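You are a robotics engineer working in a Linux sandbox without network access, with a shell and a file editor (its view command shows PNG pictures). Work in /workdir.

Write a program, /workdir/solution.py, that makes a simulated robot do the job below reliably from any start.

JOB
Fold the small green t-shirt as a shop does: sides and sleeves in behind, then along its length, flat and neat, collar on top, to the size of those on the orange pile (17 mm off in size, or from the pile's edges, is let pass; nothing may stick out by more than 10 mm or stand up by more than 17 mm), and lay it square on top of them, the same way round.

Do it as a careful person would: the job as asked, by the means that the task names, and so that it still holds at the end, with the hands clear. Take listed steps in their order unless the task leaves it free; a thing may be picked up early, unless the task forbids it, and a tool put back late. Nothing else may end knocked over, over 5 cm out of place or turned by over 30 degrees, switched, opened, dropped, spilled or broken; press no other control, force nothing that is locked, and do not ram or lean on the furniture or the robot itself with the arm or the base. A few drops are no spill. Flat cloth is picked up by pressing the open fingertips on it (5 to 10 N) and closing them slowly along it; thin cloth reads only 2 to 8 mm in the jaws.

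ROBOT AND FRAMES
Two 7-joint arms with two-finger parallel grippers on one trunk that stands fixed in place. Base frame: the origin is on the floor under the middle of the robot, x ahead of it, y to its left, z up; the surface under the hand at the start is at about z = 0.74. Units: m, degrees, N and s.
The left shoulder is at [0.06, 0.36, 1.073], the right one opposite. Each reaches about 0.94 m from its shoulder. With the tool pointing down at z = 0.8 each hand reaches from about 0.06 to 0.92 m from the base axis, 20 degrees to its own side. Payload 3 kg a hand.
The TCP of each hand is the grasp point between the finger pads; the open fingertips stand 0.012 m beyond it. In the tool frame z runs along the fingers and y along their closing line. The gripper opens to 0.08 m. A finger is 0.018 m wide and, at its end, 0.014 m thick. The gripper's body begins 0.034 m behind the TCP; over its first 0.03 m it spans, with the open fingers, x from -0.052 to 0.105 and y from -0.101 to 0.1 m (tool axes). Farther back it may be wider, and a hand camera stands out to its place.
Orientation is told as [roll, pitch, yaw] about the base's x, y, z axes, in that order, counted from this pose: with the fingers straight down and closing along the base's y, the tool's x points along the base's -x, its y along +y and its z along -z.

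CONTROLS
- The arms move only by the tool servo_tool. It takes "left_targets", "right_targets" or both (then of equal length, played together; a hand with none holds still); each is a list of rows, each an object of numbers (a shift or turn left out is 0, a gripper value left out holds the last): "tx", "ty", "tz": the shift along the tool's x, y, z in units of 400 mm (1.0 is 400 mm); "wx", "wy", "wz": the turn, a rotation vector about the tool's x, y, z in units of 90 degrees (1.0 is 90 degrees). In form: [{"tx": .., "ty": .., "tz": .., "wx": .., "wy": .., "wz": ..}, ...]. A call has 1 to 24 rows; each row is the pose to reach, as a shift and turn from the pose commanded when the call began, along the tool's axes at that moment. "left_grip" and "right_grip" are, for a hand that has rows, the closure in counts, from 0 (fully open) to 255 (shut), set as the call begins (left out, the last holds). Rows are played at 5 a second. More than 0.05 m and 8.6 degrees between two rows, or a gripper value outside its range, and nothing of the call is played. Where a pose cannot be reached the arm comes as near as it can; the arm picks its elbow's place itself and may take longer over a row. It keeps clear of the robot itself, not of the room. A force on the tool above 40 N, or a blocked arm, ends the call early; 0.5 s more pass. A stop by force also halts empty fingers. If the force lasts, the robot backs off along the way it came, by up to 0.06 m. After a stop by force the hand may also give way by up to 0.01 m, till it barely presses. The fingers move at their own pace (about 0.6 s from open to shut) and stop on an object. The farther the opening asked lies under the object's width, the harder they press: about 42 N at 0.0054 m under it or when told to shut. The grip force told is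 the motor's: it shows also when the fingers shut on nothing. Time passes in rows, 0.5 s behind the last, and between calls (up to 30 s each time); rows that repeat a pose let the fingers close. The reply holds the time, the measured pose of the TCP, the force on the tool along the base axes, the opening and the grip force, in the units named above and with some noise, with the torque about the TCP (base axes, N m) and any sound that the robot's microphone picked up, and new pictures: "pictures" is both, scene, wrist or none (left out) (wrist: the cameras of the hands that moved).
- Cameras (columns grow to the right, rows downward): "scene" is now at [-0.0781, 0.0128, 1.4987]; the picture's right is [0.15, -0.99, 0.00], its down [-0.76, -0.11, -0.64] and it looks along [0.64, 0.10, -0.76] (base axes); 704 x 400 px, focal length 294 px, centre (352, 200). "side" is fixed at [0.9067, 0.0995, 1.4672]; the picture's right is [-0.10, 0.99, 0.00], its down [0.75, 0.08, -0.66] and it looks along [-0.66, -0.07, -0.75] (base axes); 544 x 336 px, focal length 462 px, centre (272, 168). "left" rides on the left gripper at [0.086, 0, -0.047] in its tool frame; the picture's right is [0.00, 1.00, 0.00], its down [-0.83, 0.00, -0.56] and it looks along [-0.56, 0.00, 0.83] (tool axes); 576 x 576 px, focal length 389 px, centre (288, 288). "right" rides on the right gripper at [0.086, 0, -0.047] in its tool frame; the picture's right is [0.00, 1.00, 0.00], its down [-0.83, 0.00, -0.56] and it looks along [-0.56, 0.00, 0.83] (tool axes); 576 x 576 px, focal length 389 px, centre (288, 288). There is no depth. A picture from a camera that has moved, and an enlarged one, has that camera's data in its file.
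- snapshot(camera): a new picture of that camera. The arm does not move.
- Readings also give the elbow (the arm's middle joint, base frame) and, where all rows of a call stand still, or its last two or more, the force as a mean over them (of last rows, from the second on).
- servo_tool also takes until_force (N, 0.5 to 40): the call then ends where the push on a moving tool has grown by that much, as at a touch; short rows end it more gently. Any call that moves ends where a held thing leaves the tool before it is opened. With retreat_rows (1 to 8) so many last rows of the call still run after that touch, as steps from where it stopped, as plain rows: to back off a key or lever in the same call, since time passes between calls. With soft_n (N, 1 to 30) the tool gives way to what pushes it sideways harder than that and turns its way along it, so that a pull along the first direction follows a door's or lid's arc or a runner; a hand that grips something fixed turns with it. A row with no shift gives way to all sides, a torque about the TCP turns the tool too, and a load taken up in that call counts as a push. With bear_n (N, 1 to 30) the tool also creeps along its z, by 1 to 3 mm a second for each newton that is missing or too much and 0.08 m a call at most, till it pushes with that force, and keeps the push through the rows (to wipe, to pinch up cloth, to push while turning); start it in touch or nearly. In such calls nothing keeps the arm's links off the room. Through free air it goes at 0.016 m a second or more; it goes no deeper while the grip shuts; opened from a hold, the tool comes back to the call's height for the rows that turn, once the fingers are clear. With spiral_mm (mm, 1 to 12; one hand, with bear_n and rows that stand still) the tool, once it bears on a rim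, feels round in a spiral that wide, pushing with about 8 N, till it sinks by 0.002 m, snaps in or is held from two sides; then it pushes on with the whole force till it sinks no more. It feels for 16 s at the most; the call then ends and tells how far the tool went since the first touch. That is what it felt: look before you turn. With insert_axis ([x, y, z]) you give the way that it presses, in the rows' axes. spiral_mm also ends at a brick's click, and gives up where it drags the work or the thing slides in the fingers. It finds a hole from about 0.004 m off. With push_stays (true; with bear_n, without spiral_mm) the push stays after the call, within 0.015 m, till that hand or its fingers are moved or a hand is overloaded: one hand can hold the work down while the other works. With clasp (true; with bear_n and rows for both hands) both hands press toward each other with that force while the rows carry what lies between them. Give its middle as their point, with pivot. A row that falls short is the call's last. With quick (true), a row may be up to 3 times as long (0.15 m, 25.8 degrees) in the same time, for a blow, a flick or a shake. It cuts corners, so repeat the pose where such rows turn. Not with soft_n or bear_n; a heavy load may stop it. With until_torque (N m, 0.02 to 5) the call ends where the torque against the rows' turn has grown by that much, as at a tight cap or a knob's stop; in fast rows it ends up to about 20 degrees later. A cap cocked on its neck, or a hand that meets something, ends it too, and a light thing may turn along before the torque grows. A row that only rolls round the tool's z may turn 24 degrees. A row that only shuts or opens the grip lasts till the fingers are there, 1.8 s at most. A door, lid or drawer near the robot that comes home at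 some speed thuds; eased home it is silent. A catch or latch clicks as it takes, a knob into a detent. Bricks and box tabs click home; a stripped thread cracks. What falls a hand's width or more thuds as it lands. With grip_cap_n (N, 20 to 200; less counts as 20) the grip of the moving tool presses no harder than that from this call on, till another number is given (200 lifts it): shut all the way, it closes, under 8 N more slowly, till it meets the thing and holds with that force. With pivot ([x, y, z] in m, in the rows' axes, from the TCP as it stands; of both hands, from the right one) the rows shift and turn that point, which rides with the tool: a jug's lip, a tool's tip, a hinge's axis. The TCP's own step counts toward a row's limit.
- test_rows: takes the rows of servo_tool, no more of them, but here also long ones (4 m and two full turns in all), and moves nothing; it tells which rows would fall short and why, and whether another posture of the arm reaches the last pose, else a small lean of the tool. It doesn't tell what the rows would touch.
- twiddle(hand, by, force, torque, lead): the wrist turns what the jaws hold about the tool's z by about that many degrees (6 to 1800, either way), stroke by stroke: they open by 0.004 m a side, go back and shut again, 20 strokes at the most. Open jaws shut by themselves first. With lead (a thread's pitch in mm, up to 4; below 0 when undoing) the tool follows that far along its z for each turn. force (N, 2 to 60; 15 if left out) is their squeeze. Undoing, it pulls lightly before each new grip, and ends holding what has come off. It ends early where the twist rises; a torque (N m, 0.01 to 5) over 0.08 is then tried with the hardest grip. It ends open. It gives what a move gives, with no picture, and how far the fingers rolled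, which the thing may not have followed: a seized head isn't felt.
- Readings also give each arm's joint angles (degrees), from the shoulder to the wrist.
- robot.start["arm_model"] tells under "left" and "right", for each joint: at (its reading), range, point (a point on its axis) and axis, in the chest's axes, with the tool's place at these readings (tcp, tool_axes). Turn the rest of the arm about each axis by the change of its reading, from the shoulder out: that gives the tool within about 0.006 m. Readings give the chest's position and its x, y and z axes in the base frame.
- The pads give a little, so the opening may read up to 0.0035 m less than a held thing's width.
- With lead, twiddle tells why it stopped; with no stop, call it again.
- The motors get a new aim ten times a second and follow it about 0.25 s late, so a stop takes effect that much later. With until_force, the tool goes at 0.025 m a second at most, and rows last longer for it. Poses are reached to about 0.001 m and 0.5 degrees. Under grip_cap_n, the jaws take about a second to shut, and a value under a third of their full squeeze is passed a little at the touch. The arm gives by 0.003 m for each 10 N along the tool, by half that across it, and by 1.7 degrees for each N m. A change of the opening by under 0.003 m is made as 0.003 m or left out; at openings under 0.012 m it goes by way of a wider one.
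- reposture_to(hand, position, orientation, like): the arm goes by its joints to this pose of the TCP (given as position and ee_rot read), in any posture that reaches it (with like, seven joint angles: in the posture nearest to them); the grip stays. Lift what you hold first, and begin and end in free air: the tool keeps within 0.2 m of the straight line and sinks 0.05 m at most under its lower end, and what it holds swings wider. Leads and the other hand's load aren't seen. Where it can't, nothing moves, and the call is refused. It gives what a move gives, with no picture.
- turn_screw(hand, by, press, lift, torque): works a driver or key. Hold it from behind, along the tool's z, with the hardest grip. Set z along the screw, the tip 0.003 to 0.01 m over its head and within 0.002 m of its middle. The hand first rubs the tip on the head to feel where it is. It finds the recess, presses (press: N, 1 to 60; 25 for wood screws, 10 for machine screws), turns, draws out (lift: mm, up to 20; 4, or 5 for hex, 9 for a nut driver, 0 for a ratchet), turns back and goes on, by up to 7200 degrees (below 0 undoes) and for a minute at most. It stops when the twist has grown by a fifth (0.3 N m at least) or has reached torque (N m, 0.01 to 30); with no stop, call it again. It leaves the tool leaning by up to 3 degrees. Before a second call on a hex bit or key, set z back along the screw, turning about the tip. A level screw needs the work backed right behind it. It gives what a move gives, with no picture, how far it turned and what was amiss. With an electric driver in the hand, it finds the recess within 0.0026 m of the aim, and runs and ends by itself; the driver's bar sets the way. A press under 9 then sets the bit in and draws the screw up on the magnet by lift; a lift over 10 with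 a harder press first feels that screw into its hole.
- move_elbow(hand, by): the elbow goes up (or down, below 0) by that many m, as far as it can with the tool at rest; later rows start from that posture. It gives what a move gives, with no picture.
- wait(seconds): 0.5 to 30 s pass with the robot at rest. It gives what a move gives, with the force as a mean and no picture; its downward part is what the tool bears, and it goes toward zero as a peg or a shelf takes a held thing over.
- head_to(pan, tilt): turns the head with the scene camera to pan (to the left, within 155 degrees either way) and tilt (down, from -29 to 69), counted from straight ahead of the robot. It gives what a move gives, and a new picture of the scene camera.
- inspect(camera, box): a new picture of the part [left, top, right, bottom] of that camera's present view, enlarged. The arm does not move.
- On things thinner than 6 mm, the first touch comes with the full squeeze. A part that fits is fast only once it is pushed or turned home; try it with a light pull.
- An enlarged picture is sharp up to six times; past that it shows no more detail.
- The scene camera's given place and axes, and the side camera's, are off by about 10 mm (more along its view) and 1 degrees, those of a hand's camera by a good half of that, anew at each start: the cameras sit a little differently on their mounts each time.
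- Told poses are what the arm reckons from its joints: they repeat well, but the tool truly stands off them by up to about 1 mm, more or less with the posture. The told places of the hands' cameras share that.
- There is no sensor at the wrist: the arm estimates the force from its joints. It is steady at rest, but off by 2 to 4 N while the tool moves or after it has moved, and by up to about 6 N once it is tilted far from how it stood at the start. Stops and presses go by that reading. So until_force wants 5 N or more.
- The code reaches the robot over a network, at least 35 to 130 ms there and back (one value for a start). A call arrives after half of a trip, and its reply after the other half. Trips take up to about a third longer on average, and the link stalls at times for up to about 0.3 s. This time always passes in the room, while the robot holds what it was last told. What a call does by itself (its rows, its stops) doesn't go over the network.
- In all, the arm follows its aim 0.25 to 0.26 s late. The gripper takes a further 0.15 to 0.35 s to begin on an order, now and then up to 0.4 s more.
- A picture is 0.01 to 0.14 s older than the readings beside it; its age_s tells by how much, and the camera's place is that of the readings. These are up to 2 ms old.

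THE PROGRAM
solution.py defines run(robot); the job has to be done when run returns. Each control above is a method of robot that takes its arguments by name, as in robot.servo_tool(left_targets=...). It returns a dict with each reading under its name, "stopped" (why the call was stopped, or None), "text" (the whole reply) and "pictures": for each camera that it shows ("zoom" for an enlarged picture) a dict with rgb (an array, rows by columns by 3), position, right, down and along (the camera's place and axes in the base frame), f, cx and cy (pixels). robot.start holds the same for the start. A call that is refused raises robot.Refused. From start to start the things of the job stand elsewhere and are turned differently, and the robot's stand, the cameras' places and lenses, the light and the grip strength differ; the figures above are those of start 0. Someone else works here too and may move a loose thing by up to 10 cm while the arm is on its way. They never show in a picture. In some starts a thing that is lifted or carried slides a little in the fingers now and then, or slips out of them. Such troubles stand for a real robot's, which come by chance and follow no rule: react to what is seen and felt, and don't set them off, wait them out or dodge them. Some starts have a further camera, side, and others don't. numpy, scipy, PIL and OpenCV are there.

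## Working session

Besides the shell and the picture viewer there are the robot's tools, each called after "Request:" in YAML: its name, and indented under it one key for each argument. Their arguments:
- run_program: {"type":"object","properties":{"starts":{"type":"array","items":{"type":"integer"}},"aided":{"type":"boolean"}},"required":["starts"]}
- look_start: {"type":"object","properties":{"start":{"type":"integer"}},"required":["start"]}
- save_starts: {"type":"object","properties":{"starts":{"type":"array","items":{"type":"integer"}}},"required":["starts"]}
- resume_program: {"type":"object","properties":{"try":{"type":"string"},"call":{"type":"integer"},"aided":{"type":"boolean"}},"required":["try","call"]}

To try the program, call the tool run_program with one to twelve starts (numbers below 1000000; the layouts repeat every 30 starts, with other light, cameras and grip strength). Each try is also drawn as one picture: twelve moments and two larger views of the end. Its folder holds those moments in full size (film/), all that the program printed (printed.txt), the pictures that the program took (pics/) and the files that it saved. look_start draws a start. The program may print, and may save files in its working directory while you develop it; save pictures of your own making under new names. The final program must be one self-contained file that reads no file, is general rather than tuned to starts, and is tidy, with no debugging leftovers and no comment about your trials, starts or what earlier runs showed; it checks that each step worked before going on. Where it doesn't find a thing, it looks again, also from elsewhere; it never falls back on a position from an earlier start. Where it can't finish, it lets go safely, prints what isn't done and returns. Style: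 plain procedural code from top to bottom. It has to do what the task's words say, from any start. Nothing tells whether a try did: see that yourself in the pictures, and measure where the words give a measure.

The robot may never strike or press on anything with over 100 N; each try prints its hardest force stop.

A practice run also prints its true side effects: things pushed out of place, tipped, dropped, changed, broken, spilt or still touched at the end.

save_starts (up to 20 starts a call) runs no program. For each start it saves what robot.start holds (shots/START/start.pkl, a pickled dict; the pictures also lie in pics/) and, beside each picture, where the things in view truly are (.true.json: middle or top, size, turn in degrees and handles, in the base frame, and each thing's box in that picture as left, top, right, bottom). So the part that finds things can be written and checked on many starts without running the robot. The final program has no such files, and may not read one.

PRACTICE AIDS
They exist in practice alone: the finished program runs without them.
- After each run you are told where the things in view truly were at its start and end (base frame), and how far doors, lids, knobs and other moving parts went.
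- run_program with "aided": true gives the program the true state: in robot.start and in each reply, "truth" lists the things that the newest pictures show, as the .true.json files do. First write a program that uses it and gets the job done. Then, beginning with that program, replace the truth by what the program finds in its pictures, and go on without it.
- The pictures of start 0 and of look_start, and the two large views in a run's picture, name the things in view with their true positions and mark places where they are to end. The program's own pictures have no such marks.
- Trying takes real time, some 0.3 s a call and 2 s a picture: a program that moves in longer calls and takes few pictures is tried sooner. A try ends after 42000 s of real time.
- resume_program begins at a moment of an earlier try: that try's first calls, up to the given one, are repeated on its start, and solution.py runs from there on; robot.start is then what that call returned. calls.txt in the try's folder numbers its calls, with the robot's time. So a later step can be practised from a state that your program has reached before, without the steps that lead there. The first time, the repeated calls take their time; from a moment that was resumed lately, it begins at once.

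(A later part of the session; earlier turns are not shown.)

```bash
cd /workdir && cat src/p6*.py src/p7*.py
```

```text
# ---------------------------------------------------------------- spreading the shirt out

def farthest(y, reach):
    """How far ahead the right hand gets at y, within that reach of its shoulder."""
    return SHOULDER["right"][0] + np.sqrt(max(reach ** 2 - (y - SHOULDER["right"][1]) ** 2, 0.1))


def work_line():
    """Where the spread shirt's hem is to lie: near the robot, with room for a finger before it and the sleeves clear of the pile."""
    y = np.clip(pile_corners(world["pile"])[:, 1].max() + SLEEVE_ROOM, 0.05, 0.19)
    return np.array([max(0.42, table_edge(y) + np.interp(table_edge(y), (0.45, 0.5), (0.045, 0.025))), y])


def work_middle():
    return work_line() + [0.17, 0]


def lift_to(grasp, waypoint):
    place, z, _ = waypoint
    carry_pair(grasp, [(grasp["middle"], max(TABLE + 0.1, pose_of("left")[2]), grasp["facing"]),
                       ((grasp["middle"] + place) / 2, z + 0.03, 0), (place, z + 0.01, 0), waypoint], hold=2)


def lay_toward_robot(grasp, length, drag, far_x, wipe, stretch=0.0):
    """Lifts what both hands hold till it hangs and lays it out towards the robot, from no farther than far_x."""
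    end, way = work_line() + [0.03, 0], np.array([-1.0, 0])
    path = laying_path(end, way, min(length, far_x - end[0]), drag, TABLE, 0)
    if stretch:
        above = (work_middle(), TABLE + length + 0.03, 0)
        lift_to(grasp, above)
        grasp = pull_taut(grasp, above, stretch)
    lift_to(grasp, (path[0][0], TABLE + length + 0.03, 0))
    carry_pair(grasp, [(path[0][0], TABLE + length - 0.01, 0)] + path[1:])
    let_go(HANDS, wipe * way)


def shake_out(shirt, choice):
    """Hangs the shirt from one tip, takes its lowest end with the other hand and lays it down stretched between them."""
    spokes = shirt["points"] - shirt["middle"]
    length = np.linalg.norm(spokes, axis=1)
    tips = np.flatnonzero(length == np.max([np.roll(length, k) for k in range(-20, 21)], axis=0))
    tips = sorted(tips, key=lambda tip: 0.3 * spokes[tip, 1] - length[tip])
    poses = [pinch_pose("right", shirt["points"][tip] - 0.014 * unit(spokes[tip]), unit(spokes[tip]), 0)[0] for tip in tips
             if shirt["points"][tip, 0] > table_edge(shirt["points"][tip, 1]) + 0.02]
    poses = [pose for pose in poses if pose is not None]
    if not poses:
        return take_to_middle(shirt)
    hold_by_tip_and_tail(poses[choice % len(poses)])


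def take_to_middle(shirt):
    """Lifts the shirt by its nearest spot that lies well on the table or on the pile, and puts it down at the work place."""
    depth = cv2.distanceTransform(shirt["mask"].astype(np.uint8), cv2.DIST_L2, 5) * CELL
    spots = MAP_ORIGIN + np.argwhere(depth > min(0.03, 0.8 * depth.max())) * CELL
    outside = outside_pile(spots)
    awkward = ((outside > -0.04) & (outside < 0.05)) | (spots[:, 0] < table_edge(spots[:, 1]) + 0.03)
    best = (np.linalg.norm(spots - work_line(), axis=1) + awkward).argmin()
    floor = TABLE + PILE_HEIGHT * (outside[best] < 0)
    poses = {hand: pinch_pose(hand, spots[best], toward(90), 0, floor=floor)[0] for hand in HANDS}
    hand = "right" if poses["left"] is None or spots[best, 1] < -0.2 else "left"
    pinch({hand: poses[hand]}, 0.04, 0.001, floor)
    yaw = pose_of(hand)[3]
    carry({hand: [shifted(pose_of(hand), up=0.33)] + [make_pose(work_middle(), TABLE + up, yaw) for up in (0.4, 0.07)]})
    let_go([hand], (0, 0), 0.05)


def hold_by_tip_and_tail(tip):
    pinch({"right": tip}, 0.04, 0.001)
    x, y = work_line() + [0.12, 0]
    y = min(y + 0.12, np.sqrt(0.8 ** 2 - (x - 0.06) ** 2) - 0.36)
    carry({"right": [shifted(pose_of("right"), up=0.1)] + [make_pose((x, y + aside), TABLE + up, 0) for aside, up in (
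        (-0.15, 0.3), (0, 0.53), (-0.03, 0.40), (-0.37, 0.21))]})
    move({"left": viewpoint("left", (x, y - 0.06), 0.36)}, step=0.08, turn=18, quick=True)
    tail = shirt_in(photograph("left"), TABLE + 0.008)
    if not tail:
        raise Setback("the hanging end of the shirt is not to be seen")
    end = tail["points"][tail["points"][:, 1].argmax()]
    if np.linalg.norm(end - pose_of("right")[:2]) < 0.24:
        raise Setback("the shirt still hangs in a bundle")
    way = unit(end - tail["points"][np.linalg.norm(tail["points"] - end, axis=1) < 0.05].mean(axis=0))
    trace("tail", end, way)
    pinch({"left": pinch_pose("left", end - 0.012 * way, way, 0)[0]}, 0.04, 0.001)
    grasp = dict(pair_grasp(), span=0.36)
    grasp["right"] = 0.0
    carry_pair(grasp, [(work_middle(), TABLE + 0.36, 0)])
    grasp = pull_taut(grasp, (work_middle(), TABLE + 0.36, 0), 0.18)
    lay_toward_robot(grasp, 0.31, 0.05, farthest(work_line()[1] - 0.15, 0.765) + 0.07, 0.02)


def hold_by_shoulders(shirt, frame):
    """Hangs the shirt from above its side seams and trails its hem over the table, which lays the hem flat."""
    spots = []
    for side in (1, -1):
        way = unit(0.5 * side * frame["u"] - frame["v"])
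        place = on_shirt(frame, 0.148 * side, 0.066)
        spots.append((place + (edge_from(shirt, place, way) - 0.014) * way, way))
    grasp = pinch_pair(spots, 0.04, 0.0019)
    grasp["span"] += 0.008
    y = work_line()[1]
    end = np.array([max(0.335 + y / 3, table_edge(y) - 0.06), y])
    path = [(end + [back, 0], TABLE + up, 0) for back, up in ((0.46, 0.385), (0.37, 0.335), (0.07, 0.06), (0, 0.025))]
    back = table_edge(y) + 0.06 - end[0]
    if back > 0:
        path += [(end + [back / 2, 0], TABLE + 0.03 + back / 3, 0), (end + [back, 0], TABLE + 0.035, 0)]
    lift_to(grasp, path[0])
    carry_pair(grasp, path[1:])
    let_go(HANDS, (-0.015, 0))


def hem_corner(shirt, frame, side, half_width=HALF_WIDTH):
    """The seen corner of the hem on one side."""
    inside = on_shirt(frame, side * (half_width - 0.022), LENGTH - 0.022)
    return inside + sum(way * edge_from(shirt, inside, way) for way in (side * frame["u"], frame["v"]))


def hold_by_hem(shirt, frame):
    """Hangs the shirt from the corners of its hem and lays it out with the hem towards the robot."""
    spots = [(hem_corner(shirt, frame, side) - 0.015 * side * frame["u"] - 0.014 * frame["v"], frame["v"]) for side in (1, -1)]
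    grasp = pinch_pair(spots, 0.04, 0.0017, scoop=3)
    lay_toward_robot(grasp, 0.40, 0.045, farthest(work_line()[1] - 0.15, 0.912) - 0.045, 0.04, stretch=0.03)


def side_paths(places, trails, outward):
    """For each hand its pinch on a side of the shirt and its way after it. The hand at the hem leans back, to pass under the other arm."""
    plans = []
    for hands in (HANDS, HANDS[::-1]):
        for far_yaw in (0, -180 * SIDE[hands[0]]):
            paths, cost = {}, abs(far_yaw) / 20
            for hand, place, trail, yaw, lean in zip(hands, places, trails, (far_yaw, 0), (0, 20)):
                pose, strain = pinch_pose(hand, place, outward, yaw, lean_wanted=lean)
                if pose is not None:
                    paths[hand] = [pose] + [leaned(hand, make_pose(*step, pose[3], pose[4:])) for step in trail]
                    cost += strain + 0.7 * np.linalg.norm((paths[hand][-1] - pose)[4:])
            if len(paths) == 2 and min(headroom(pose) for path in paths.values() for pose in path) > 0.004:
                plans.append((cost, paths))
    plans = [paths for _, paths in sorted(plans, key=lambda plan: plan[0])]
    if not plans:
        raise Setback("a side of the shirt lies out of reach")
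    approach = lambda hand, pose: [leaned(hand, shifted(pose, (0, 0.12 * SIDE[hand]), 0.13)), shifted(pose, up=0.06)]
    return next((paths for paths in plans if all_in_reach({hand: approach(hand, path[0]) + path for hand, path in paths.items()})), plans[0])


def carry_side(places, trails, outward):
    """Pinches a side of the shirt at two places, takes them along their trails and lets go."""
    paths = side_paths(places, trails, outward)
    pinch({hand: path[0] for hand, path in paths.items()}, 0.04, 0.0015)
    carry({hand: path[1:] for hand, path in paths.items()}, step=0.035)
    let_go(HANDS, -0.035 * outward)


def turn_over(shirt, frame):
    """Lifts the flat shirt by its right side and lays it down towards the left, as one turns a page."""
    left = frame["u"]
    places = [on_shirt(frame, -0.14, np.clip(frame["collar"][0] - 0.73, 0.11, 0.2)), hem_corner(shirt, frame, -1) + 0.016 * (left - frame["v"])]
    trails = [[(place, TABLE + 0.1), (place, TABLE + 0.42)]
              + [step[:2] for step in laying_path(place + 0.31 * left, left, 0.31, 0.02, TABLE, 0, last=0.026)] for place in places]
    carry_side(places, trails, -left)


def sleeve_reach(shirt, frame, side):
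    return np.max(side * (shirt["points"] - frame["collar"]) @ frame["u"])


def brush_sleeve(frame, side):
    """Holds the shirt down with one hand and strokes a sleeve outward with the other, so high that only raised cloth is met."""
    hand = "left" if side > 0 else "right"
    other, way = OTHER[hand], side * frame["u"] + frame["v"] / 3
    holder = pinch_pose(other, on_shirt(frame, -0.09 * side, 0.17), frame["v"], 90 * side)[0]
    for length in (0.14, 0.12, 0.1):
        stroke = pinch_pose(hand, on_shirt(frame, 0.255 * side, 0.157) - length * way, left_of(way), -90 * side, sweep=length * way)[0]
        if stroke is not None:
            break
    if holder is None or stroke is None:
        raise Missed("a sleeve lies out of reach")
    travel({hand: shifted(stroke, up=0.06), other: shifted(holder, up=0.06)}, 0.03)
    move({other: shifted(holder, up=0.004)}, step=0.01, until_force=10)
    stay([other], hold=2, bear_n=7, push_stays=True)
    stroke[2] = TOUCH + 0.007 + 0.0001 * np.linalg.norm(stroke[4:])
    move({hand: [stroke, shifted(stroke, length * way)]}, step=0.015)
    move({name: shifted(pose_of(name), up=0.06) for name in HANDS}, step=0.03)


def spread_out():
    """Works the shirt open till it lies flat and face down with its hem towards the robot."""
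    last, shakes, turns, hem_holds, misses, brushed_at = None, 0, 0, 0, 0, {}
    for _ in range(24):
        shirt = find_shirt(work_middle() + [0.04, 0])
        body, hem, top = read_outline(shirt)
        body["u"] = body["u"] * np.sign(body["u"][1])
        straight = body["v"][0] < -0.95 and np.linalg.norm(on_shirt(body, 0, LENGTH) - work_line()) < 0.06
        face_up = straight and shirt["front_up"] and body["score"] > 0.75
        face_down = straight and not shirt["front_up"] and body["score"] > 0.9 - 0.02 * hem_holds
        hem_shows = hem["score"] > (0.72 if last == "shoulders" and hem["v"][0] > 0.9 else 0.8)
        sleeves = {side: sleeve_reach(shirt, body, side) for side in (1, -1)}
        # A cuff that is tucked under does not yield to brushing; it ends up inside the fold.
        brushed_at = {side: reach for side, reach in brushed_at.items() if sleeves[side] < 0.228}
        to_brush = [side for side in sleeves if brushed_at.get(side, 0) + 0.025 < sleeves[side] < 0.228]
        trace("look", last, body["score"], hem["score"], top["score"], shirt["front_up"], shirt["area"], list(sleeves.values()))
        try:
            if face_up and turns < 2:
                last, turns, hem_holds, brushed_at = "side", turns + 1, 0, {}
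                turn_over(shirt, body)
            elif face_down and to_brush and last != "side":
                last, brushed_at[to_brush[0]] = "brush", sleeves[to_brush[0]]
                brush_sleeve(body, to_brush[0])
            elif face_down and min(sleeves.values()) > 0.175:
                return
            elif hem_shows and not face_up and hem_holds < 4 and (last != "hem" or body["score"] > 0.7):
                last, hem_holds = "hem", hem_holds + 1
                hold_by_hem(shirt, hem)
            elif top["score"] > 0.75 and not face_up and last != "shoulders":
                last, hem_holds, brushed_at = "shoulders", 0, {}
                hold_by_shoulders(shirt, top)
            else:
                last, shakes, turns, hem_holds, brushed_at = "ends", shakes + 1, 0, 0, {}
                shake_out(shirt, (shakes - 1) // 2)
        except Setback as setback:
            print(f"Spreading the shirt: {setback}.")
            if isinstance(setback, Missed):
                misses += 1
                last = None if misses % 3 else last
            put_down_and_clear()
    raise Setback("the shirt would not lie flat")


# ---------------------------------------------------------------- folding

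def insist(amount, fault, kind=0):
    """Gives up this attempt if a fault, of a kind as in FAULTS, is greater than is allowed now."""
    if amount > world["allowed"][kind]:
        raise Setback(f"the shirt {fault} by {1000 * amount:.0f} mm")


def arc(start, end, end_z, height):
    """Places and heights on the arc that turns cloth over from start to end."""
    return [(start + (end - start) * (1 - np.cos(angle)) / 2, TOUCH + 0.005 + (end_z - TOUCH - 0.005) * angle / np.pi + height * np.sin(angle))
            for angle in np.linspace(0, np.pi, 9)[1:]]


def read_face_down(folded_side=0):
    """The spread shirt's outline and its axes, with u towards the robot's left."""
    shirt = find_shirt(work_line() + [0.21, 0])
    u, v = shirt_model()[0].T
    frame = fit_outline(shirt, 1.0 * ((np.abs(u) < 0.135) | (v > 0.2)) * (u * folded_side < 0.07))
    if frame["score"] < 0.6 or frame["v"][0] > -0.85:
        raise Setback("the shirt no longer lies straight")
    return shirt, dict(frame, u=frame["u"] * np.sign(frame["u"][1]))


def sleeve_hold(shirt, frame, side, mirror):
    """The place (u, v) to pinch a sleeve: by its tip, or lower if the hand could not take that across to mirror - u."""
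    outward, shoulder = side * frame["u"], SHOULDER["left" if side > 0 else "right"][:2]
    across, along = (shirt["points"] - frame["collar"]) @ outward, (shirt["points"] - frame["collar"]) @ frame["v"]
    sleeve = (along > 0.095) & (along < 0.15) & (across > 0.12)
    if not sleeve.any():
        raise Setback("a sleeve is not where it was expected")
    for v in np.arange(np.clip(along[sleeve][across[sleeve].argmax()] + 0.012, 0.115, 0.14), 0.18, 0.005):
        u = 0.2 + edge_from(shirt, on_shirt(frame, 0.2 * side, v), outward, reach=0.08) - 0.014
        if np.linalg.norm(on_shirt(frame, side * (mirror - u), v) - shoulder) < 0.845:
            break
    return u, v


def fold_side(side, other_done):
    """Takes the sleeve's end and the hem's corner of one side (+1 is the left) and folds that side onto the back."""
    shirt, frame = read_face_down(-side * other_done)
    outward, width = side * frame["u"], world["pile"]["size"][1] - WIDTH_GAIN
    sleeve = sleeve_hold(shirt, frame, side, width + SLEEVE_ALLOWANCE[other_done])
    corner = hem_corner(shirt, frame, side) - frame["collar"]
    takes = [(*sleeve, width, SLEEVE_ALLOWANCE[other_done], TOUCH + 0.016 + 0.004 * other_done),
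             (corner @ outward - 0.014, corner @ frame["v"] - 0.018, width - TAPER, HEM_ALLOWANCE, TOUCH + 0.011)]
    places, trails = [], []
    for u, v, wanted, allowance, z in takes:
        line = wanted / 2
        if other_done:
            line = wanted - edge_from(shirt, on_shirt(frame, 0, min(v, LENGTH - 0.04)), -outward, reach=0.15)
        places.append(on_shirt(frame, side * u, v))
        end = on_shirt(frame, side * (2 * line - u + allowance), v)
        trails.append(arc(places[-1], end, z, 0.42 * np.linalg.norm(end - places[-1])))
        trace("fold", side, u, v, line)
    carry_side(places, trails, outward)


def side_line(patch, start, way, outward, distances):
    """A straight line through the outline beside a run of places: a point on it and its way."""
    places = [start + distance * way for distance in distances]
    edge = np.array([place + outward * edge_from(patch, place, outward, reach=0.16) for place in places])
    line = cv2.fitLine(edge.astype(np.float32), cv2.DIST_L2, 0, 0.01, 0.01).ravel().astype(float)
    return line[2:], line[:2] * np.sign(line[:2] @ way)


def read_strip():
    """Measures the shirt with both sides folded in: its outline, its axes and its width at the hem."""
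    strip = find_shirt(work_line() + [0.21, 0], TABLE + 0.008)
    down = np.linalg.eigh(np.cov(np.argwhere(strip["mask"]).T))[1][:, 1]
    down *= -np.sign(down[0])
    aside = -left_of(down)
    along = (strip["points"] - strip["middle"]) @ down
    collar = strip["middle"] + along.min() * down
    edges = np.array([[edge_from(strip, collar + v * down, side * aside, reach=0.16) for side in (1, -1)] for v in (0.07, 0.13, 0.22, 0.3, 0.39)])
    widths = edges.sum(axis=1)
    trace("strip", widths, np.ptp(along), down)
    insist(abs(widths[:3].max() + WIDTH_GAIN - world["pile"]["size"][1]) - 0.003, "is off the pile's width with its sides folded in")
    return strip, {"collar": collar, "u": aside, "v": down}, widths[-1]


def fold_length():
    """Takes the hem's two corners and lays them on the shoulders."""
    strip, frame, hem_width = read_strip()
    corners = [hem_corner(strip, frame, side, hem_width / 2) for side in (1, -1)]
    middle = np.mean(corners, axis=0)
    spots = [(corner + unit(middle - corner) * min(0.014, np.linalg.norm(middle - corner) - 0.056) - 0.016 * frame["v"], frame["v"])
             for corner in corners]
    grasp = pinch_pair(spots, 0.052, 0.002, scoop=8)
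    hem = (grasp["middle"] - frame["collar"]) @ frame["v"]
    pull = max(0.012, frame["collar"][0] - farthest(frame["collar"][1] - 0.07, 0.85)) * frame["v"]
    end = on_shirt(frame, 0, 2 * world["pile"]["size"][0] - hem + LENGTH_ALLOWANCE) + pull
    facing = heading(-frame["v"])
    path = [(grasp["middle"] + pull, TOUCH + 0.02, facing)] + [(*step, facing) for step in arc(grasp["middle"] + pull, end, TOUCH + 0.026, 0.14)[1:]]
    carry_pair(grasp, path, step=0.04)
    let_go(HANDS, -0.035 * frame["v"])
    return frame["collar"] + pull + 0.11 * frame["v"], -frame["v"]


def read_packet(guess, way, floor=TABLE):
    """Measures the folded shirt whose collar points about that way: middle, way, size and the two corners of its fold."""
    patch = find_shirt(guess, floor + 0.012, 0.44)
    box = cv2.boxPoints(cv2.minAreaRect((patch["points"] * 1000).astype(np.float32))) / 1000
    way = max((unit(box[k] - box[k - 1]) for k in range(4)), key=lambda side: side @ way)
    aside = left_of(way)
    fold, fold_way = side_line(patch, patch["middle"], aside, -way, np.arange(-0.06, 0.061, 0.015))
    sides = [side_line(patch, fold, way, side * aside, np.arange(0.025, 0.11, 0.015)) for side in (1, -1)]
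    corners = [fold + fold_way * ((place - fold) @ left_of(run)) / (fold_way @ left_of(run)) for place, run in sides]
    size = np.ptp(patch["points"] @ np.array([way, aside]).T, axis=0)
    trace("packet", box.mean(axis=0), heading(way), size, corners)
    return dict(patch, middle=box.mean(axis=0), way=way, size=size, corners=corners)


def turn_packet(packet):
    """Presses the open fingers on the packet and slides it round till its collar points the other way from the pile's."""
    turn = wrap(180 * (world["pile"]["way"][0] > 0) - heading(packet["way"]), -90)
    y = max(work_line()[1], np.clip(world["pile"]["middle"][0] - 0.64, 0.11, 0.15))
    goal = np.array([max(0.5, table_edge(y) + 0.125), y])
    if abs(turn) < 20:
        return packet
    start = make_pose(packet["middle"] - 0.01 * packet["way"], TABLE + 0.08, heading(packet["way"]))
    travel({"left": start})
    move({"left": shifted(start, up=-0.055)}, step=0.01, until_force=8)
    stay(["left"], hold=3, bear_n=6)
    move({"left": make_pose(goal, pose_of("left")[2], start[3] + 1.04 * turn)}, turn=7, bear_n=6)
    move({"left": shifted(pose_of("left"), up=0.08)}, step=0.03)
    return read_packet(goal, toward(heading(packet["way"]) + turn))
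```

```bash
cd /workdir && cat src/p8*.py src/p9*.py; cat dev/tail.py; cat dev/x7.py; cat build.sh
```

```text
# ---------------------------------------------------------------- the pile

def in_pile_axes(pile, places):
    return (places - pile["middle"]) @ np.array([pile["way"], left_of(pile["way"])]).T


def outside_pile(places):
    return (np.abs(in_pile_axes(world["pile"], places)) - world["pile"]["size"] / 2).max(axis=1)


def pile_corners(pile):
    return pile["middle"] + np.array([[1, 1], [1, -1], [-1, -1], [-1, 1]]) * pile["size"] / 2 @ np.array([pile["way"], left_of(pile["way"])])


def pile_in(picture, covered):
    """The pile's middle, size (length, width) and the way its collar points: the collar's end has the sloping corners."""
    colours = colour_map(picture, TABLE + PILE_HEIGHT + (0.008 if covered else -0.006))
    patch = biggest_patch(colours["orange"] | covered * (colours["green"] | colours["yellow"]), colours["seen"])
    if not patch or not 0.02 < patch["area"] < 0.075:
        return None
    box = cv2.boxPoints(cv2.minAreaRect((patch["points"] * 1000).astype(np.float32))) / 1000
    middle, way = box.mean(axis=0), unit(max(box[1] - box[0], box[2] - box[1], key=np.linalg.norm))
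    bare = np.linalg.norm(box[:, None] - patch["points"], axis=2).min(axis=1)
    if (world["pile"]["way"] if world["pile"] else (bare - bare.mean()) @ box) @ way < 0:
        way = -way
    size = np.ptp(box @ np.array([way, left_of(way)]).T, axis=0) + 2 * PILE_RIM
    trace("pile", middle, heading(way), size, bare, patch["whole"])
    return {"middle": middle, "way": way, "size": world["pile"]["size"] if world["pile"] else size, "whole": patch["whole"]}


def find_pile(covered=False):
    guess = world["pile"]["middle"] if world["pile"] else (0.62, -0.33)
    world["pile"] = search("orange pile", lambda picture: pile_in(picture, covered), guess, 0.5)
    return world["pile"]


def pushed(pile, side, turn, length):
    """Where a push on one side (its inward way in degrees from the collar's) takes the pile, step by step."""
    steps, middle = [pile], pile["middle"]
    for part in np.arange(0.5, 6) / 6:
        middle = middle + length / 6 * toward(heading(pile["way"]) + side + part * turn)
        steps.append(dict(pile, middle=middle, way=toward(heading(pile["way"]) + (part + 1 / 12) * turn)))
    return steps


def pushing_pose(hand, pile, side, gap=0.0):
    """Both fingertips at one side of the pile, the hand leaning back from it and, at arm's length, a little towards its shoulder."""
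    inward = toward(heading(pile["way"]) + side)
    half = pile["size"][int(side % 180 != 0)] / 2
    pose = make_pose(pile["middle"] - (half + 0.011 + gap) * inward, TOUCH + 0.005, wrap(heading(inward) + 180, -25 * SIDE[hand]), 30 * inward)
    arm = wrist_of(hand, pose) - SHOULDER[hand]
    tilt = np.clip(300 * (np.linalg.norm(arm) - WRIST_FAR), 0, 9)
    return pose + [0, 0, 0.0007 * tilt, 0, *(tilt * np.sign(arm[:2] @ left_of(inward)) * left_of(inward))]


def can_push(hand, steps, side):
    path = [pushing_pose(hand, steps[0], side, 0.025)] + [pushing_pose(hand, step, side) for step in steps]
    return np.ptp([pose[3] for pose in path]) < 90 and all(reaches(hand, pose, WRIST_FAR + 0.02) for pose in path)


def plan_push(pile, cost, undoable):
    """The hand, the side and the steps of the push that lowers the cost most; if undoable, one that can be pushed back."""
    most_bend = 180 if undoable else 220
    plans = [(side, pushed(pile, side, bend * length, length), 0.05 * length + 0.00002 * abs(bend) + 0.02 * (side % 180 == 0))
             for side in (90, -90, 0, 180) for bend in np.arange(-most_bend, most_bend + 1, 20) for length in np.arange(0.02, 0.36, 0.01)]
    for side, steps, _ in sorted(plans, key=lambda plan: cost(plan[1][-1]) + plan[2]):
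        if cost(steps[-1]) > cost(pile) - 0.005:
            continue
        from_edge = [(corners[:, 0] - table_edge(corners[:, 1])).min() for corners in map(pile_corners, steps)]
        hands = [hand for hand in HANDS[::-1] if min(from_edge) > min(0.005, from_edge[0] - 0.003) and can_push(hand, steps, side)]
        if hands and (not undoable or all(any(can_push(hand, [step], side + 180) for hand in HANDS) for step in steps[3:])):
            return hands[0], side, steps
    return None


def push(hand, side, steps, covered):
    """Sets the open fingers beside the pile, unless a last look shows that it has been moved, and pushes."""
    start = pushing_pose(hand, steps[0], side, 0.025)
    travel({hand: leaned(hand, shifted(start, up=0.22))})
    again = pile_in(photograph(hand), covered)
    if again and again["whole"] and np.linalg.norm(again["middle"] - steps[0]["middle"]) > 0.025:
        return
    move({hand: shifted(start, up=0.08)})
    if not move({hand: start}, step=0.01, until_force=10)["stopped"]:
        world.update(touched=True, pile=None)
        try:
            move({hand: [pushing_pose(hand, step, side) for step in steps]}, step=0.012, turn=3)
        except Setback as setback:
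            print(f"While sliding the pile: {setback}.")
        world["pile"] = min(steps, key=lambda step: np.linalg.norm((pushing_pose(hand, step, side) - pose_of(hand))[:2]))
    back = shifted(pose_of(hand), -0.03 * unit(pose_of(hand)[4:]))
    move({hand: [back, shifted(back, up=0.1)]}, step=0.02)


def slide_pile(cost, good_enough, covered, undoable):
    """Pushes the pile along the table till its cost is small enough."""
    for pushes in range(7):
        expected = world["pile"]
        pile = find_pile(covered)
        if not world["touched"] and np.linalg.norm(pile["middle"] - expected["middle"]) > 0.025:
            world["home"] = pile
        plan = cost(pile) > good_enough and pushes < 6 and plan_push(pile, cost, undoable)
        if not plan:
            return cost(pile)
        trace("push", *plan[:2], plan[2][-1]["middle"], heading(plan[2][-1]["way"]), cost(plan[2][-1]))
        push(*plan, covered)


def fetching_cost(pile, packet):
    """How far the pile lies out of the left hand's reach, or too close to the packet."""
    corners = pile_corners(pile)
    far_left = np.linalg.norm(corners[0 if pile["way"][0] > 0 else 2] - SHOULDER["left"][:2])
    return max(0, far_left - 0.84) + 2 * max(0, corners[:, 1].max() + 0.07 - packet["points"][:, 1].min())


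def distance_from_home(pile):
    home = world["home"]
    return np.hypot(np.linalg.norm(pile["middle"] - home["middle"]), 0.0016 * wrap(heading(pile["way"]) - heading(home["way"])))


def fetch_pile(packet):
    if slide_pile(lambda pile: fetching_cost(pile, packet), 0.025, False, True) > 0.05:
        raise Setback("the pile would not slide into both hands' reach")


def return_pile(covered):
    if slide_pile(distance_from_home, 0.022, covered, False) > 0.048:
        raise Setback("the pile would not slide back to its place")


def lay_on_pile(packet, pile):
    """Takes the face-down packet by the corners of its fold and lays it on the pile, which turns it front up."""
    middle = np.mean(packet["corners"], axis=0)
    spots = [(corner + 0.015 * unit(middle - corner) + 0.014 * packet["way"], -packet["way"]) for corner in packet["corners"]]
    grasp = pinch_pair(spots, 0.045, 0.004)
    world["touched"] = True
    top, length = TABLE + PILE_HEIGHT, pile["size"][0]
    facing = wrap(heading(pile["way"]) * 2) / 2
    end = pile["middle"] - ((packet["size"][0] + LENGTH_GAIN) / 2 - RELEASE_INSET) * pile["way"]
    path = laying_path(end, -pile["way"], length - 0.023, 0.005, top, facing, last=0.03)
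    carry_pair(grasp, [(grasp["middle"] + 0.03 * packet["way"], TABLE + 0.12, grasp["facing"]),
                       (grasp["middle"] + 0.1 * packet["way"], top + length + 0.03, grasp["facing"])], step=0.035)
    grasp["span"] += 0.004
    carry_pair(grasp, [(path[0][0], top + length + 0.03, facing)], step=0.035, hold=4)
    carry_pair(grasp, path[1:], step=0.025)
    let_go(HANDS, -0.04 * pile["way"], 0.03)


# ---------------------------------------------------------------- checking the laid shirt

def misfit(shirt, pile):
    """How far a folded shirt is off the pile's size or edges."""
    points = in_pile_axes(pile, shirt["points"])
    ends = np.array([-points.min(axis=0), points.max(axis=0)]) - pile["size"] / 2
    trace("ends", ends.T, ends.sum(axis=0))
    return max(np.abs(ends).max(), np.abs(ends.sum(axis=0)).max())


def sticking_out(shirt):
    """How far lower layers show at the sides: the front's edge draws a dark groove on them."""
    depths, picture = np.arange(0.001, 0.03, 0.0005), shirt["picture"]
    normals = gaussian_filter1d(shirt["normals"], 4, axis=0, mode="wrap")
    pixels = to_pixels(picture, shirt["points"][:, None] - depths[:, None] * normals[:, None], shirt["z"])
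    grey = map_coordinates(np.log(picture["rgb"].sum(axis=2) + 10.0), [pixels[..., 1], pixels[..., 0]], order=1)
    grey = gaussian_filter1d(gaussian_filter1d(grey, 1.5, axis=0, mode="wrap"), 1.5, axis=1)
    groove = grey_closing(grey, (1, 15), mode="nearest") - grey
    at_side = np.abs(normals @ left_of(shirt["way"])) > 0.85
    return median_filter(depths[groove.argmax(axis=1)] * (groove.max(axis=1) > 0.125) * at_side, 5, mode="wrap").max()


def height_map(pile):
    """Places on the laid shirt and their heights over the pile, from matching the weave in two pictures taken side by side."""
    pictures = [look_down("right", pile["middle"] + [0, aside], PILE_HEIGHT + 0.32) for aside in (0.05, -0.05)]
    along, across = np.meshgrid(np.arange(-0.08, 0.09, CELL), np.arange(-0.07, 0.07, CELL))
    places = pile["middle"] + along[..., None] * pile["way"] + across[..., None] * left_of(pile["way"])
    greys = [np.log(picture["rgb"].sum(axis=2, dtype=np.float32) + 20) for picture in pictures]
    weaves = [blur(grey, 0.8) - blur(grey, 5) for grey in greys]
    heights, likeness = np.arange(0.005, 0.07, 0.0005), []
    for z in TABLE + PILE_HEIGHT + heights:
        one, two = (cv2.remap(weave, to_pixels(picture, places, z).astype(np.float32), None, cv2.INTER_LINEAR)
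                    for weave, picture in zip(weaves, pictures))
        likeness.append(blur(one * two, 7) / np.sqrt(blur(one * one, 7) * blur(two * two, 7) + 1e-12))
    best = np.max(likeness, axis=0)
    neckline = (along > 0.062) & (np.abs(across) < 0.035)   # its edge runs from one viewpoint to the other and gives no depth
    sure = (best >= min(0.5, np.percentile(best, 70))) & ~neckline
    return places[sure], heights[np.argmax(likeness, axis=0)][sure]


def pat(places, way):
    poses = [pose for place in places if (pose := pinch_pose("right", place, way, 0, floor=TABLE + PILE_HEIGHT)[0]) is not None]
    if poses:
        travel({"right": shifted(poses[0], up=0.07)}, 0.03)
    for pose, following in zip(poses, poses[1:] + poses[-1:]):
        move({"right": shifted(pose, up=0.012)}, step=0.01, until_force=10)
        stay(["right"], hold=4, bear_n=14)
        move({"right": [shifted(pose, up=0.055), shifted(following, up=0.055)]})


def flatten(pile):
    """Pats the laid shirt where its sleeves lie inside, then wherever it is highest; gives how far it still stands up."""
    places = [pile["middle"] + 0.045 * (pile["way"] + side * left_of(pile["way"])) for side in (-1, 0, 1)]
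    for _ in range(3):
        pat(places, pile["way"])
        spots, heights = height_map(pile)
        highest = np.argsort(heights)[-len(heights) // 100]
        trace("top", heights[highest], np.median(heights), in_pile_axes(pile, spots[highest]))
        if heights[highest] < PILE_HEIGHT / 2 + AIMS[2]:
            break
        places = [spots[highest]]
    return heights[highest] - np.median(heights)


def shirt_on(pile):
    shirt = read_packet(pile["middle"], pile["way"], TABLE + PILE_HEIGHT)
    trace("beside", shirt["orange_beside"])
    if not shirt["front_up"] or shirt["orange_beside"] > 0.003 or np.linalg.norm(shirt["middle"] - pile["middle"]) > 0.05:
        raise Setback("the shirt does not cover the pile front up")
    return shirt


def finish_on(pile):
    """Flattens the shirt on the pile and gives the size of each of the FAULTS."""
    shirt_on(pile)
    standing_up = flatten(pile)
    shirt = shirt_on(pile)
    faults = [misfit(shirt, pile), sticking_out(shirt), standing_up]
    trace("laid", faults)
    return faults


# ---------------------------------------------------------------- the job

def persist(step, *arguments):
    """Does a step, and does it again from a new look where the fingers missed the cloth."""
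    for _ in range(2):
        try:
            return step(*arguments)
        except Missed as missed:
            print(f"Trying again: {missed}.")
            put_down_and_clear()
    return step(*arguments)


def clear_the_pile():
    """Takes the shirt away if it lies on the pile, and brings the pile to its place."""
    for _ in range(3):
        shirt = find_shirt(work_middle())
        if outside_pile(MAP_ORIGIN + np.argwhere(shirt["mask"]) * CELL).min() > 0:
            return return_pile(covered=False)
        take_to_middle(shirt)
    raise Setback("the shirt would not come off the pile")


def fold_and_lay():
    """One attempt, from however the shirt lies; gives the faults that it has on the pile."""
    spread_out()
    persist(fold_side, 1, False)
    persist(fold_side, -1, True)
    packet = read_packet(*persist(fold_length))
    insist(np.abs(packet["size"] + [LENGTH_GAIN, WIDTH_GAIN / 2] - world["pile"]["size"]).max() - 0.005, "is folded off the pile's size")
    packet = turn_packet(packet)
    fetch_pile(packet)
    persist(lambda: lay_on_pile(read_packet(packet["middle"], packet["way"]), world["pile"]))
    faults = finish_on(world["pile"])
    for kind, amount in enumerate(faults):
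        insist(amount, FAULTS[kind], kind)
    return faults


def run(robot):
    world.update(robot=robot, reading=robot.start, pile=None, touched=False, yaw=dict.fromkeys(HANDS, 0.0),
                 mount={hand: np.zeros(6) for hand in HANDS})
    try:
        find_table_edge()
        for hand in HANDS:
            calibrate(hand)
        world["home"] = find_pile()
    except Setback as setback:
        print(f"Not done: {setback}.")
        return put_down_and_clear()

    faults = None
    for attempt, allowed in enumerate([*np.linspace(AIMS, LIMITS, ATTEMPTS - 1), np.full(3, np.inf)]):
        world["allowed"] = allowed
        try:
            if attempt:
                persist(clear_the_pile)
            faults = fold_and_lay()
            break
        except Setback as setback:
            print(f"This attempt is given up: {setback}.")
            put_down_and_clear()

    try:
        if faults is None:
            print("Not done: the shirt is not folded and on the pile.")
            clear_the_pile()
        else:
            for fault, amount, limit in zip(FAULTS, faults, LIMITS):
                if amount > limit:
                    print(f"Not done well: the shirt {fault} by {1000 * amount:.0f} mm.")
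            return_pile(covered=True)
            shirt_on(world["pile"])
    except Setback as setback:
        print(f"Not done: {setback}.")
    put_down_and_clear()


# ================= development wrapper =================
import time as _time, pickle as _pickle, os as _os, builtins as _b, traceback as _tb
_D={'n':0,'t0':_time.time()}
def _fmt(a):
    if isinstance(a,(float,np.floating)): return '%.4g'%a if abs(a)>=1 else ('%.4f'%a).rstrip('0')
    if isinstance(a,(list,tuple,np.ndarray)): return '['+','.join(_fmt(x) for x in a)+']'
    return str(a)
def _log(*a):
    with open('log.txt','a') as f: _b.print(*[_fmt(x) for x in a],file=f)
def trace(*a): _log('#',_D['n'],*a)
def print(*a): _log('# PRINT',_D['n'],*a)
def startno(): return int(_os.getcwd().split('start')[-1].split('_')[0])
class _Proxy:
    def __init__(s,r): s.r=r; s.start=r.start; s.Refused=r.Refused
    def __getattr__(s,name):
        def call(**kw):
            if name=='servo_tool' and _D.get('watch') and any(holds(h) for h in HANDS): kw.setdefault('pictures',_D['watch'])
            r=getattr(s.r,name)(**kw); _D['n']+=1
            import sys; f=sys._getframe(1); who=[]
            while f and len(who)<5: who.append(f.f_code.co_name); f=f.f_back
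            q=r if 'left_position' in r else world['reading']
            _log('[%d]'%_D['n'],'t=%s w=%.0f'%(q['time'],_time.time()-_D['t0']),'<'.join(w for w in who if w not in('move','call','<lambda>')),*([f"{h[0]}:{_fmt(q[h+'_position'])}{_fmt(np.round(q[h+'_ee_rot']))} F{_fmt(np.round(q[h+'_ft_force']))} w{q[h+'_grip_width']}" for h in HANDS] if name!='snapshot' else []),'STOP '+str(r['stopped'])[:100] if r.get('stopped') else '')
            for ln in r['text'].split('\n'):
                if not ln.startswith(('time:','left_','right_','chest','head pan','taken')) and 'allow a turn' not in ln and ln.strip(): _log('    TXT',ln[:250])
            if 'left_joint angles' in r: _log('    q',np.round(r['left_joint angles']),np.round(r['right_joint angles']))
            for t in r.get('truth') or []:
                if 'green' in t['name']: _log('    T green',t['own_corners'],'neck',t['neck'],'top',t['top_z'],'corners',np.array(t['corners'])[:,:2])
                elif 'orange' in t['name'] and name=='snapshot': _log('    T orange',t['centre'],t['yaw']+90)
            if r.get('pictures'):
                out={k:(v if k!='pictures' else {c:{a:(b if a!='rgb' else cv2.imencode('.jpg',b[...,::-1],[1,97])[1]) for a,b in p.items()} for c,p in v.items()}) for k,v in r.items()}
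                out['world']={k:v for k,v in world.items() if k!='robot'}; out['who']=who
                _pickle.dump(out,open('r%03d.pkl'%_D['n'],'wb'))
            return r
        return call
def resume_from(robot,path,n):
    world.update(_pickle.load(open('/workdir/runs/%s/r%03d.pkl'%(path,n),'rb'))['world'],robot=robot); _D['n']=n
    world['reading']=robot.wait(seconds=0.5)
_run=run
def run(robot):
    try: (experiment if 'experiment' in globals() else _run)(_Proxy(robot))
    except Exception: _log('# EXC',_tb.format_exc())
    _log('# END')
_fl=fold_and_lay; _fs=find_shirt
def fold_and_lay():
    _D['att']=_D.get('att',0)+1; trace('attempt',_D['att'])
    return _fl()
def find_shirt(*a,**k):
    if world['reading']['time']>CAP: raise RuntimeError('dev time cap')
    return _fs(*a,**k)
CAP=1100
#!/bin/bash
cd /workdir; cat src/p[1-9]_*.py dev/tail.py "$@" > solution.py; python -m pyflakes solution.py 2>/dev/null | head; python -c "import ast;ast.parse(open('solution.py').read())"; date
```

```bash
cd /workdir && cat tools/at.sh; cat tools/raw.py; cat tools/looks.py; tools/at.sh 027_start236 108 126 | cut -c1-260; ls runs/027_start236 | head -50
```

```text
#!/bin/bash
# at.sh run_start from to
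awk -v a=$2 -v b=$3 '/^\[[0-9]+\]/{n=substr($1,2)+0} n>=a&&n<=b' /workdir/runs/$1/log.txt | grep -vE "${4:-T green|T orange|XXX}" | sed -E 's/ w=[0-9]+//; s/<(spread_out|fold_and_lay|persist|run|experiment)//g; s/-0\.([],])/0\1/g; s/0\.([],])/0\1/g' | cut -c1-260
import sys,pickle,cv2,numpy as np
def get(run,n):
    r=pickle.load(open('/workdir/runs/%s/r%03d.pkl'%(run,n),'rb'))
    p=list(r['pictures'].values())[0]
    return cv2.imdecode(p['rgb'],1)
out=sys.argv[1]; ims=[]; c=int(sys.argv[2]); w=int(sys.argv[3])
for a in sys.argv[4:]:
    run,ns=a.split(':')
    for n in ns.split(','):
        im=cv2.resize(get(run,int(n)),(w,w),interpolation=cv2.INTER_AREA)
        im=cv2.convertScaleAbs(im,alpha=1.3,beta=0)
        cv2.putText(im,run[-3:]+'@'+n,(5,16),0,0.55,(0,0,255),2); ims.append(im)
while len(ims)%c: ims.append(np.zeros_like(ims[0]))
cv2.imwrite(out,np.vstack([np.hstack(ims[i:i+c]) for i in range(0,len(ims),c)]))
# looks.py out pat cols width [slice] [half]: top views of the shirt looks only (one row per start)
import sys;sys.path.insert(0,'/workdir/tools')
from sheet import *
out,pat,cols,w=sys.argv[1],sys.argv[2],int(sys.argv[3]),int(sys.argv[4])
sl=eval('slice(%s)'%sys.argv[5]) if len(sys.argv)>5 else slice(None)
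half=float(sys.argv[6]) if len(sys.argv)>6 else 0.29
ims=[];lab=[]
for d in sorted(sum([glob.glob('/workdir/runs/'+q) for q in pat.split(',')],[]),key=lambda s:int(re.findall(r'start(\d+)',s)[0])):
    row=[]; log=open(d+'/log.txt').read()
    for m in re.finditer(r'^# (\d+) (look|fold|strip|packet|laid)\b ?(\S*)',log,re.M):
        n=int(m.group(1)); f=d+'/r%03d.pkl'%n
        if row and row[-1][2]==n: continue
        try: r=load(f)
        except FileNotFoundError: continue
        p=list(r['pictures'].values())[0]
        t=[t for t in r.get('truth') or [] if 'green' in t['name']]
        z=0.746
        if t: mid=t[0]['centre'][:2]; z=t[0]['centre'][2]
        elif m.group(2) in('packet',): mid=eval(m.group(3))
        else: mid=(0.58,0.1)
        im=ortho(p,mid,half,z=z)[...,::-1]; im=np.clip(im*(185/max(np.percentile(im,80),50)),0,255).astype(np.uint8)
        row.append((im,d.split('start')[1]+':%d %s'%(n,m.group(3)[:4] if m.group(2)=='look' else m.group(2))+(' z%.3f'%t[0]['top_z'] if t else ''),n))
    row=row[sl]
    while len(row)%cols and len(row)>1 and cols%len(row): row.append((np.zeros((8,8,3),np.uint8),'',0))
    ims+=[a[0] for a in row];lab+=[a[1] for a in row]
cv2.imwrite(out,mont(ims,cols,w,lab))
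[108] t=189.7 carry<hold_by_tip_and_tail<shake_out l:[0.3991,0.5194,1.05][0,0,-60] F[0,0,-1] w0.0398 r:[0.5846,-0.1275,0.9479][0,0,0] F[2,-1,2] w0.0023 
    q [8,-34,-31,150,-20,61,-69] [-11,16,36,121,-13,46,33]
[109] t=191.7 hold_by_tip_and_tail<shake_out l:[0.5162,0.1837,1.014][0,34,-180] F[0,0,0] w0.0398 r:[0.5843,-0.1262,0.9486][0,0,0] F[3,-1,2] w0.0023 
    q [36,-13,-18,151,-57,16,-111] [-11,16,36,121,-13,46,33]
[110] t=191.7 photograph<hold_by_tip_and_tail<shake_out 
# 110 tail [0.6033,0.253] [-0.0487,0.9988]
[111] t=194.7 pinch<hold_by_tip_and_tail<shake_out l:[0.6045,0.2399,0.8792][0,0,3] F[2,-1,-1] w0.0398 r:[0.5844,-0.1268,0.9476][0,0,0] F[1,-1,-1] w0.0023 
    q [38,20,-25,126,14,37,5] [-11,16,36,121,-13,46,33]
[112] t=195.6 pinch<hold_by_tip_and_tail<shake_out l:[0.6045,0.242,0.8102][0,0,2] F[0,0,-1] w0.0398 r:[0.5843,-0.1269,0.9477][0,0,0] F[0,0,-1] w0.0023 
    q [34,29,-20,125,20,29,1] [-11,16,36,121,-13,46,33]
[113] t=198.2 pinch<hold_by_tip_and_tail<shake_out l:[0.6036,0.2405,0.7603][0,0,3] F[0,-1,0] w0.0398 r:[0.5845,-0.127,0.9476][0,0,0] F[1,0,1] w0.0023 
    q [32,36,-18,122,24,25,-2] [-11,16,36,121,-13,46,33]
[114] t=199.4 stay<pinch<hold_by_tip_and_tail<shake_out l:[0.6041,0.2409,0.7545][0,0,3] F[-1,0,7] w0.0398 r:[0.5844,-0.127,0.9477][0,0,0] F[1,0,1] w0.0023 
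    q [32,37,-17,122,25,25,-2] [-11,16,36,121,-13,46,33]
[115] t=200.8 stay<pinch<hold_by_tip_and_tail<shake_out l:[0.6039,0.2398,0.7545][0,0,3] F[0,-3,7] w0.0026 r:[0.5844,-0.1269,0.9477][0,0,0] F[1,0,1] w0.0023 
    q [32,37,-17,122,25,24,-2] [-11,16,36,121,-13,46,33]
# 115 pinch [0.0026]
[116] t=203.2 carry<carry_pair<hold_by_tip_and_tail<shake_out l:[0.6373,0.3517,1.096][0,1,6] F[0,-1,-2] w0.0026 r:[0.6365,-0.0104,1.099][0,0,0] F[1,-1,0] w0.0023 
    q [31,5,-32,109,3,67,4] [1,27,39,84,-16,76,41]
[117] t=206.0 carry<carry_pair<pull_taut<hold_by_tip_and_tail l:[0.6359,0.3964,1.097][0,0,6] F[0,-3,0] w0.0026 r:[0.6358,-0.0553,1.1][0,0,0] F[1,1,0] w0.0026 STOP stopped in row 11 (right hand): the force on the tool changed by as much as was asked; the comman
    TXT stopped in row 11 (right hand): the force on the tool changed by as much as was asked; the commanded pose now lies on the row's line, as far along as the tool got
    q [28,5,-33,110,3,66,0] [-4,21,38,90,-14,73,37]
# 117 span 0.36 0.4517
[118] t=209.3 carry<carry_pair<lift_to<lay_toward_robot l:[0.8438,0.3903,1.081][-1,-12,6] F[-1,-1,-1] w0.0026 r:[0.8439,-0.0504,1.081][10,-24,-2] F[2,0,2] w0.0023 
    q [14,42,-27,63,19,68,-5] [5,48,29,59,-26,52,32]
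[119] t=212.5 carry<carry_pair<lay_toward_robot<hold_by_tip_and_tail l:[0.4967,0.3886,0.7575][0,0,6] F[1,-1,-2] w0.0026 r:[0.4947,-0.0493,0.7608][0,0,0] F[2,0,1] w0.0023 
    q [20,26,-17,145,35,12,-24] [7,35,25,126,-35,25,60]
[120] t=213.6 stay<let_go<lay_toward_robot<hold_by_tip_and_tail l:[0.4969,0.3888,0.7578][0,0,6] F[0,0,-2] w0.0195 r:[0.4956,-0.0489,0.76][0,0,0] F[1,-1,-1] w0.0203 
    q [20,26,-17,145,34,12,-24] [7,36,25,126,-35,25,60]
[121] t=215.1 let_go<lay_toward_robot<hold_by_tip_and_tail<shake_out l:[0.4772,0.3886,0.8177][0,0,6] F[-1,-1,-1] w0.0198 r:[0.4745,-0.0497,0.82][0,0,0] F[1,-1,0] w0.0203 
    q [30,13,-30,152,21,18,-13] [1,26,33,132,-29,29,57]
[122] t=218.7 travel<look_down<search<find_shirt l:[0.5959,0.1707,1.173][0,34,-180] F[0,-2,0] w0.0801 r:[0.4006,-0.5208,1.05][0,0,60] F[1,-1,1] w0.0796 
    q [65,-18,-40,128,-40,40,-132] [-26,-29,0,151,0,58,-86]
[123] t=218.7 photograph<look_down<search<find_shirt<find_shirt 
[124] t=220.3 park<travel<look_down<search l:[0.5959,0.1711,1.173][0,34,-180] F[0,-2,0] w0.0801 r:[0.4001,-0.5192,1.05][0,0,60] F[0,-2,1] w0.0796 
    q [65,-18,-40,128,-40,39,-132] [-26,-29,1,151,0,58,-85]
[125] t=221.1 park<travel<look_down<search<find_shirt l:[0.5959,0.1711,1.173][0,34,-180] F[0,-2,-1] w0.0801 r:[0.3999,-0.5199,1.05][0,0,60] F[0,-2,2] w0.0796 
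    q [65,-18,-40,128,-40,39,-132] [-26,-29,0,151,0,58,-85]
[126] t=223.7 park<travel<look_down<search l:[0.4,0.5204,1.05][0,0,-60] F[-1,-1,-2] w0.0801 r:[0.4001,-0.5197,1.05][0,0,60] F[0,-1,1] w0.0796 
    q [20,-39,-42,149,-28,65,-62] [-26,-29,0,151,0,58,-85]
calls.txt
film
film.png
log.txt
pics
printed.txt
r002.pkl
r004.pkl
r006.pkl
r008.pkl
r010.pkl
r012.pkl
r014.pkl
r016.pkl
r018.pkl
r020.pkl
r022.pkl
r024.pkl
r026.pkl
r028.pkl
r030.pkl
r032.pkl
r034.pkl
r036.pkl
r038.pkl
r046.pkl
r061.pkl
r063.pkl
r077.pkl
r085.pkl
r100.pkl
r102.pkl
r110.pkl
r123.pkl
r129.pkl
r131.pkl
r145.pkl
r147.pkl
r149.pkl
r151.pkl
r153.pkl
r160.pkl
r162.pkl
r164.pkl
r166.pkl
r168.pkl
r175.pkl
r177.pkl
r179.pkl
r181.pkl
```

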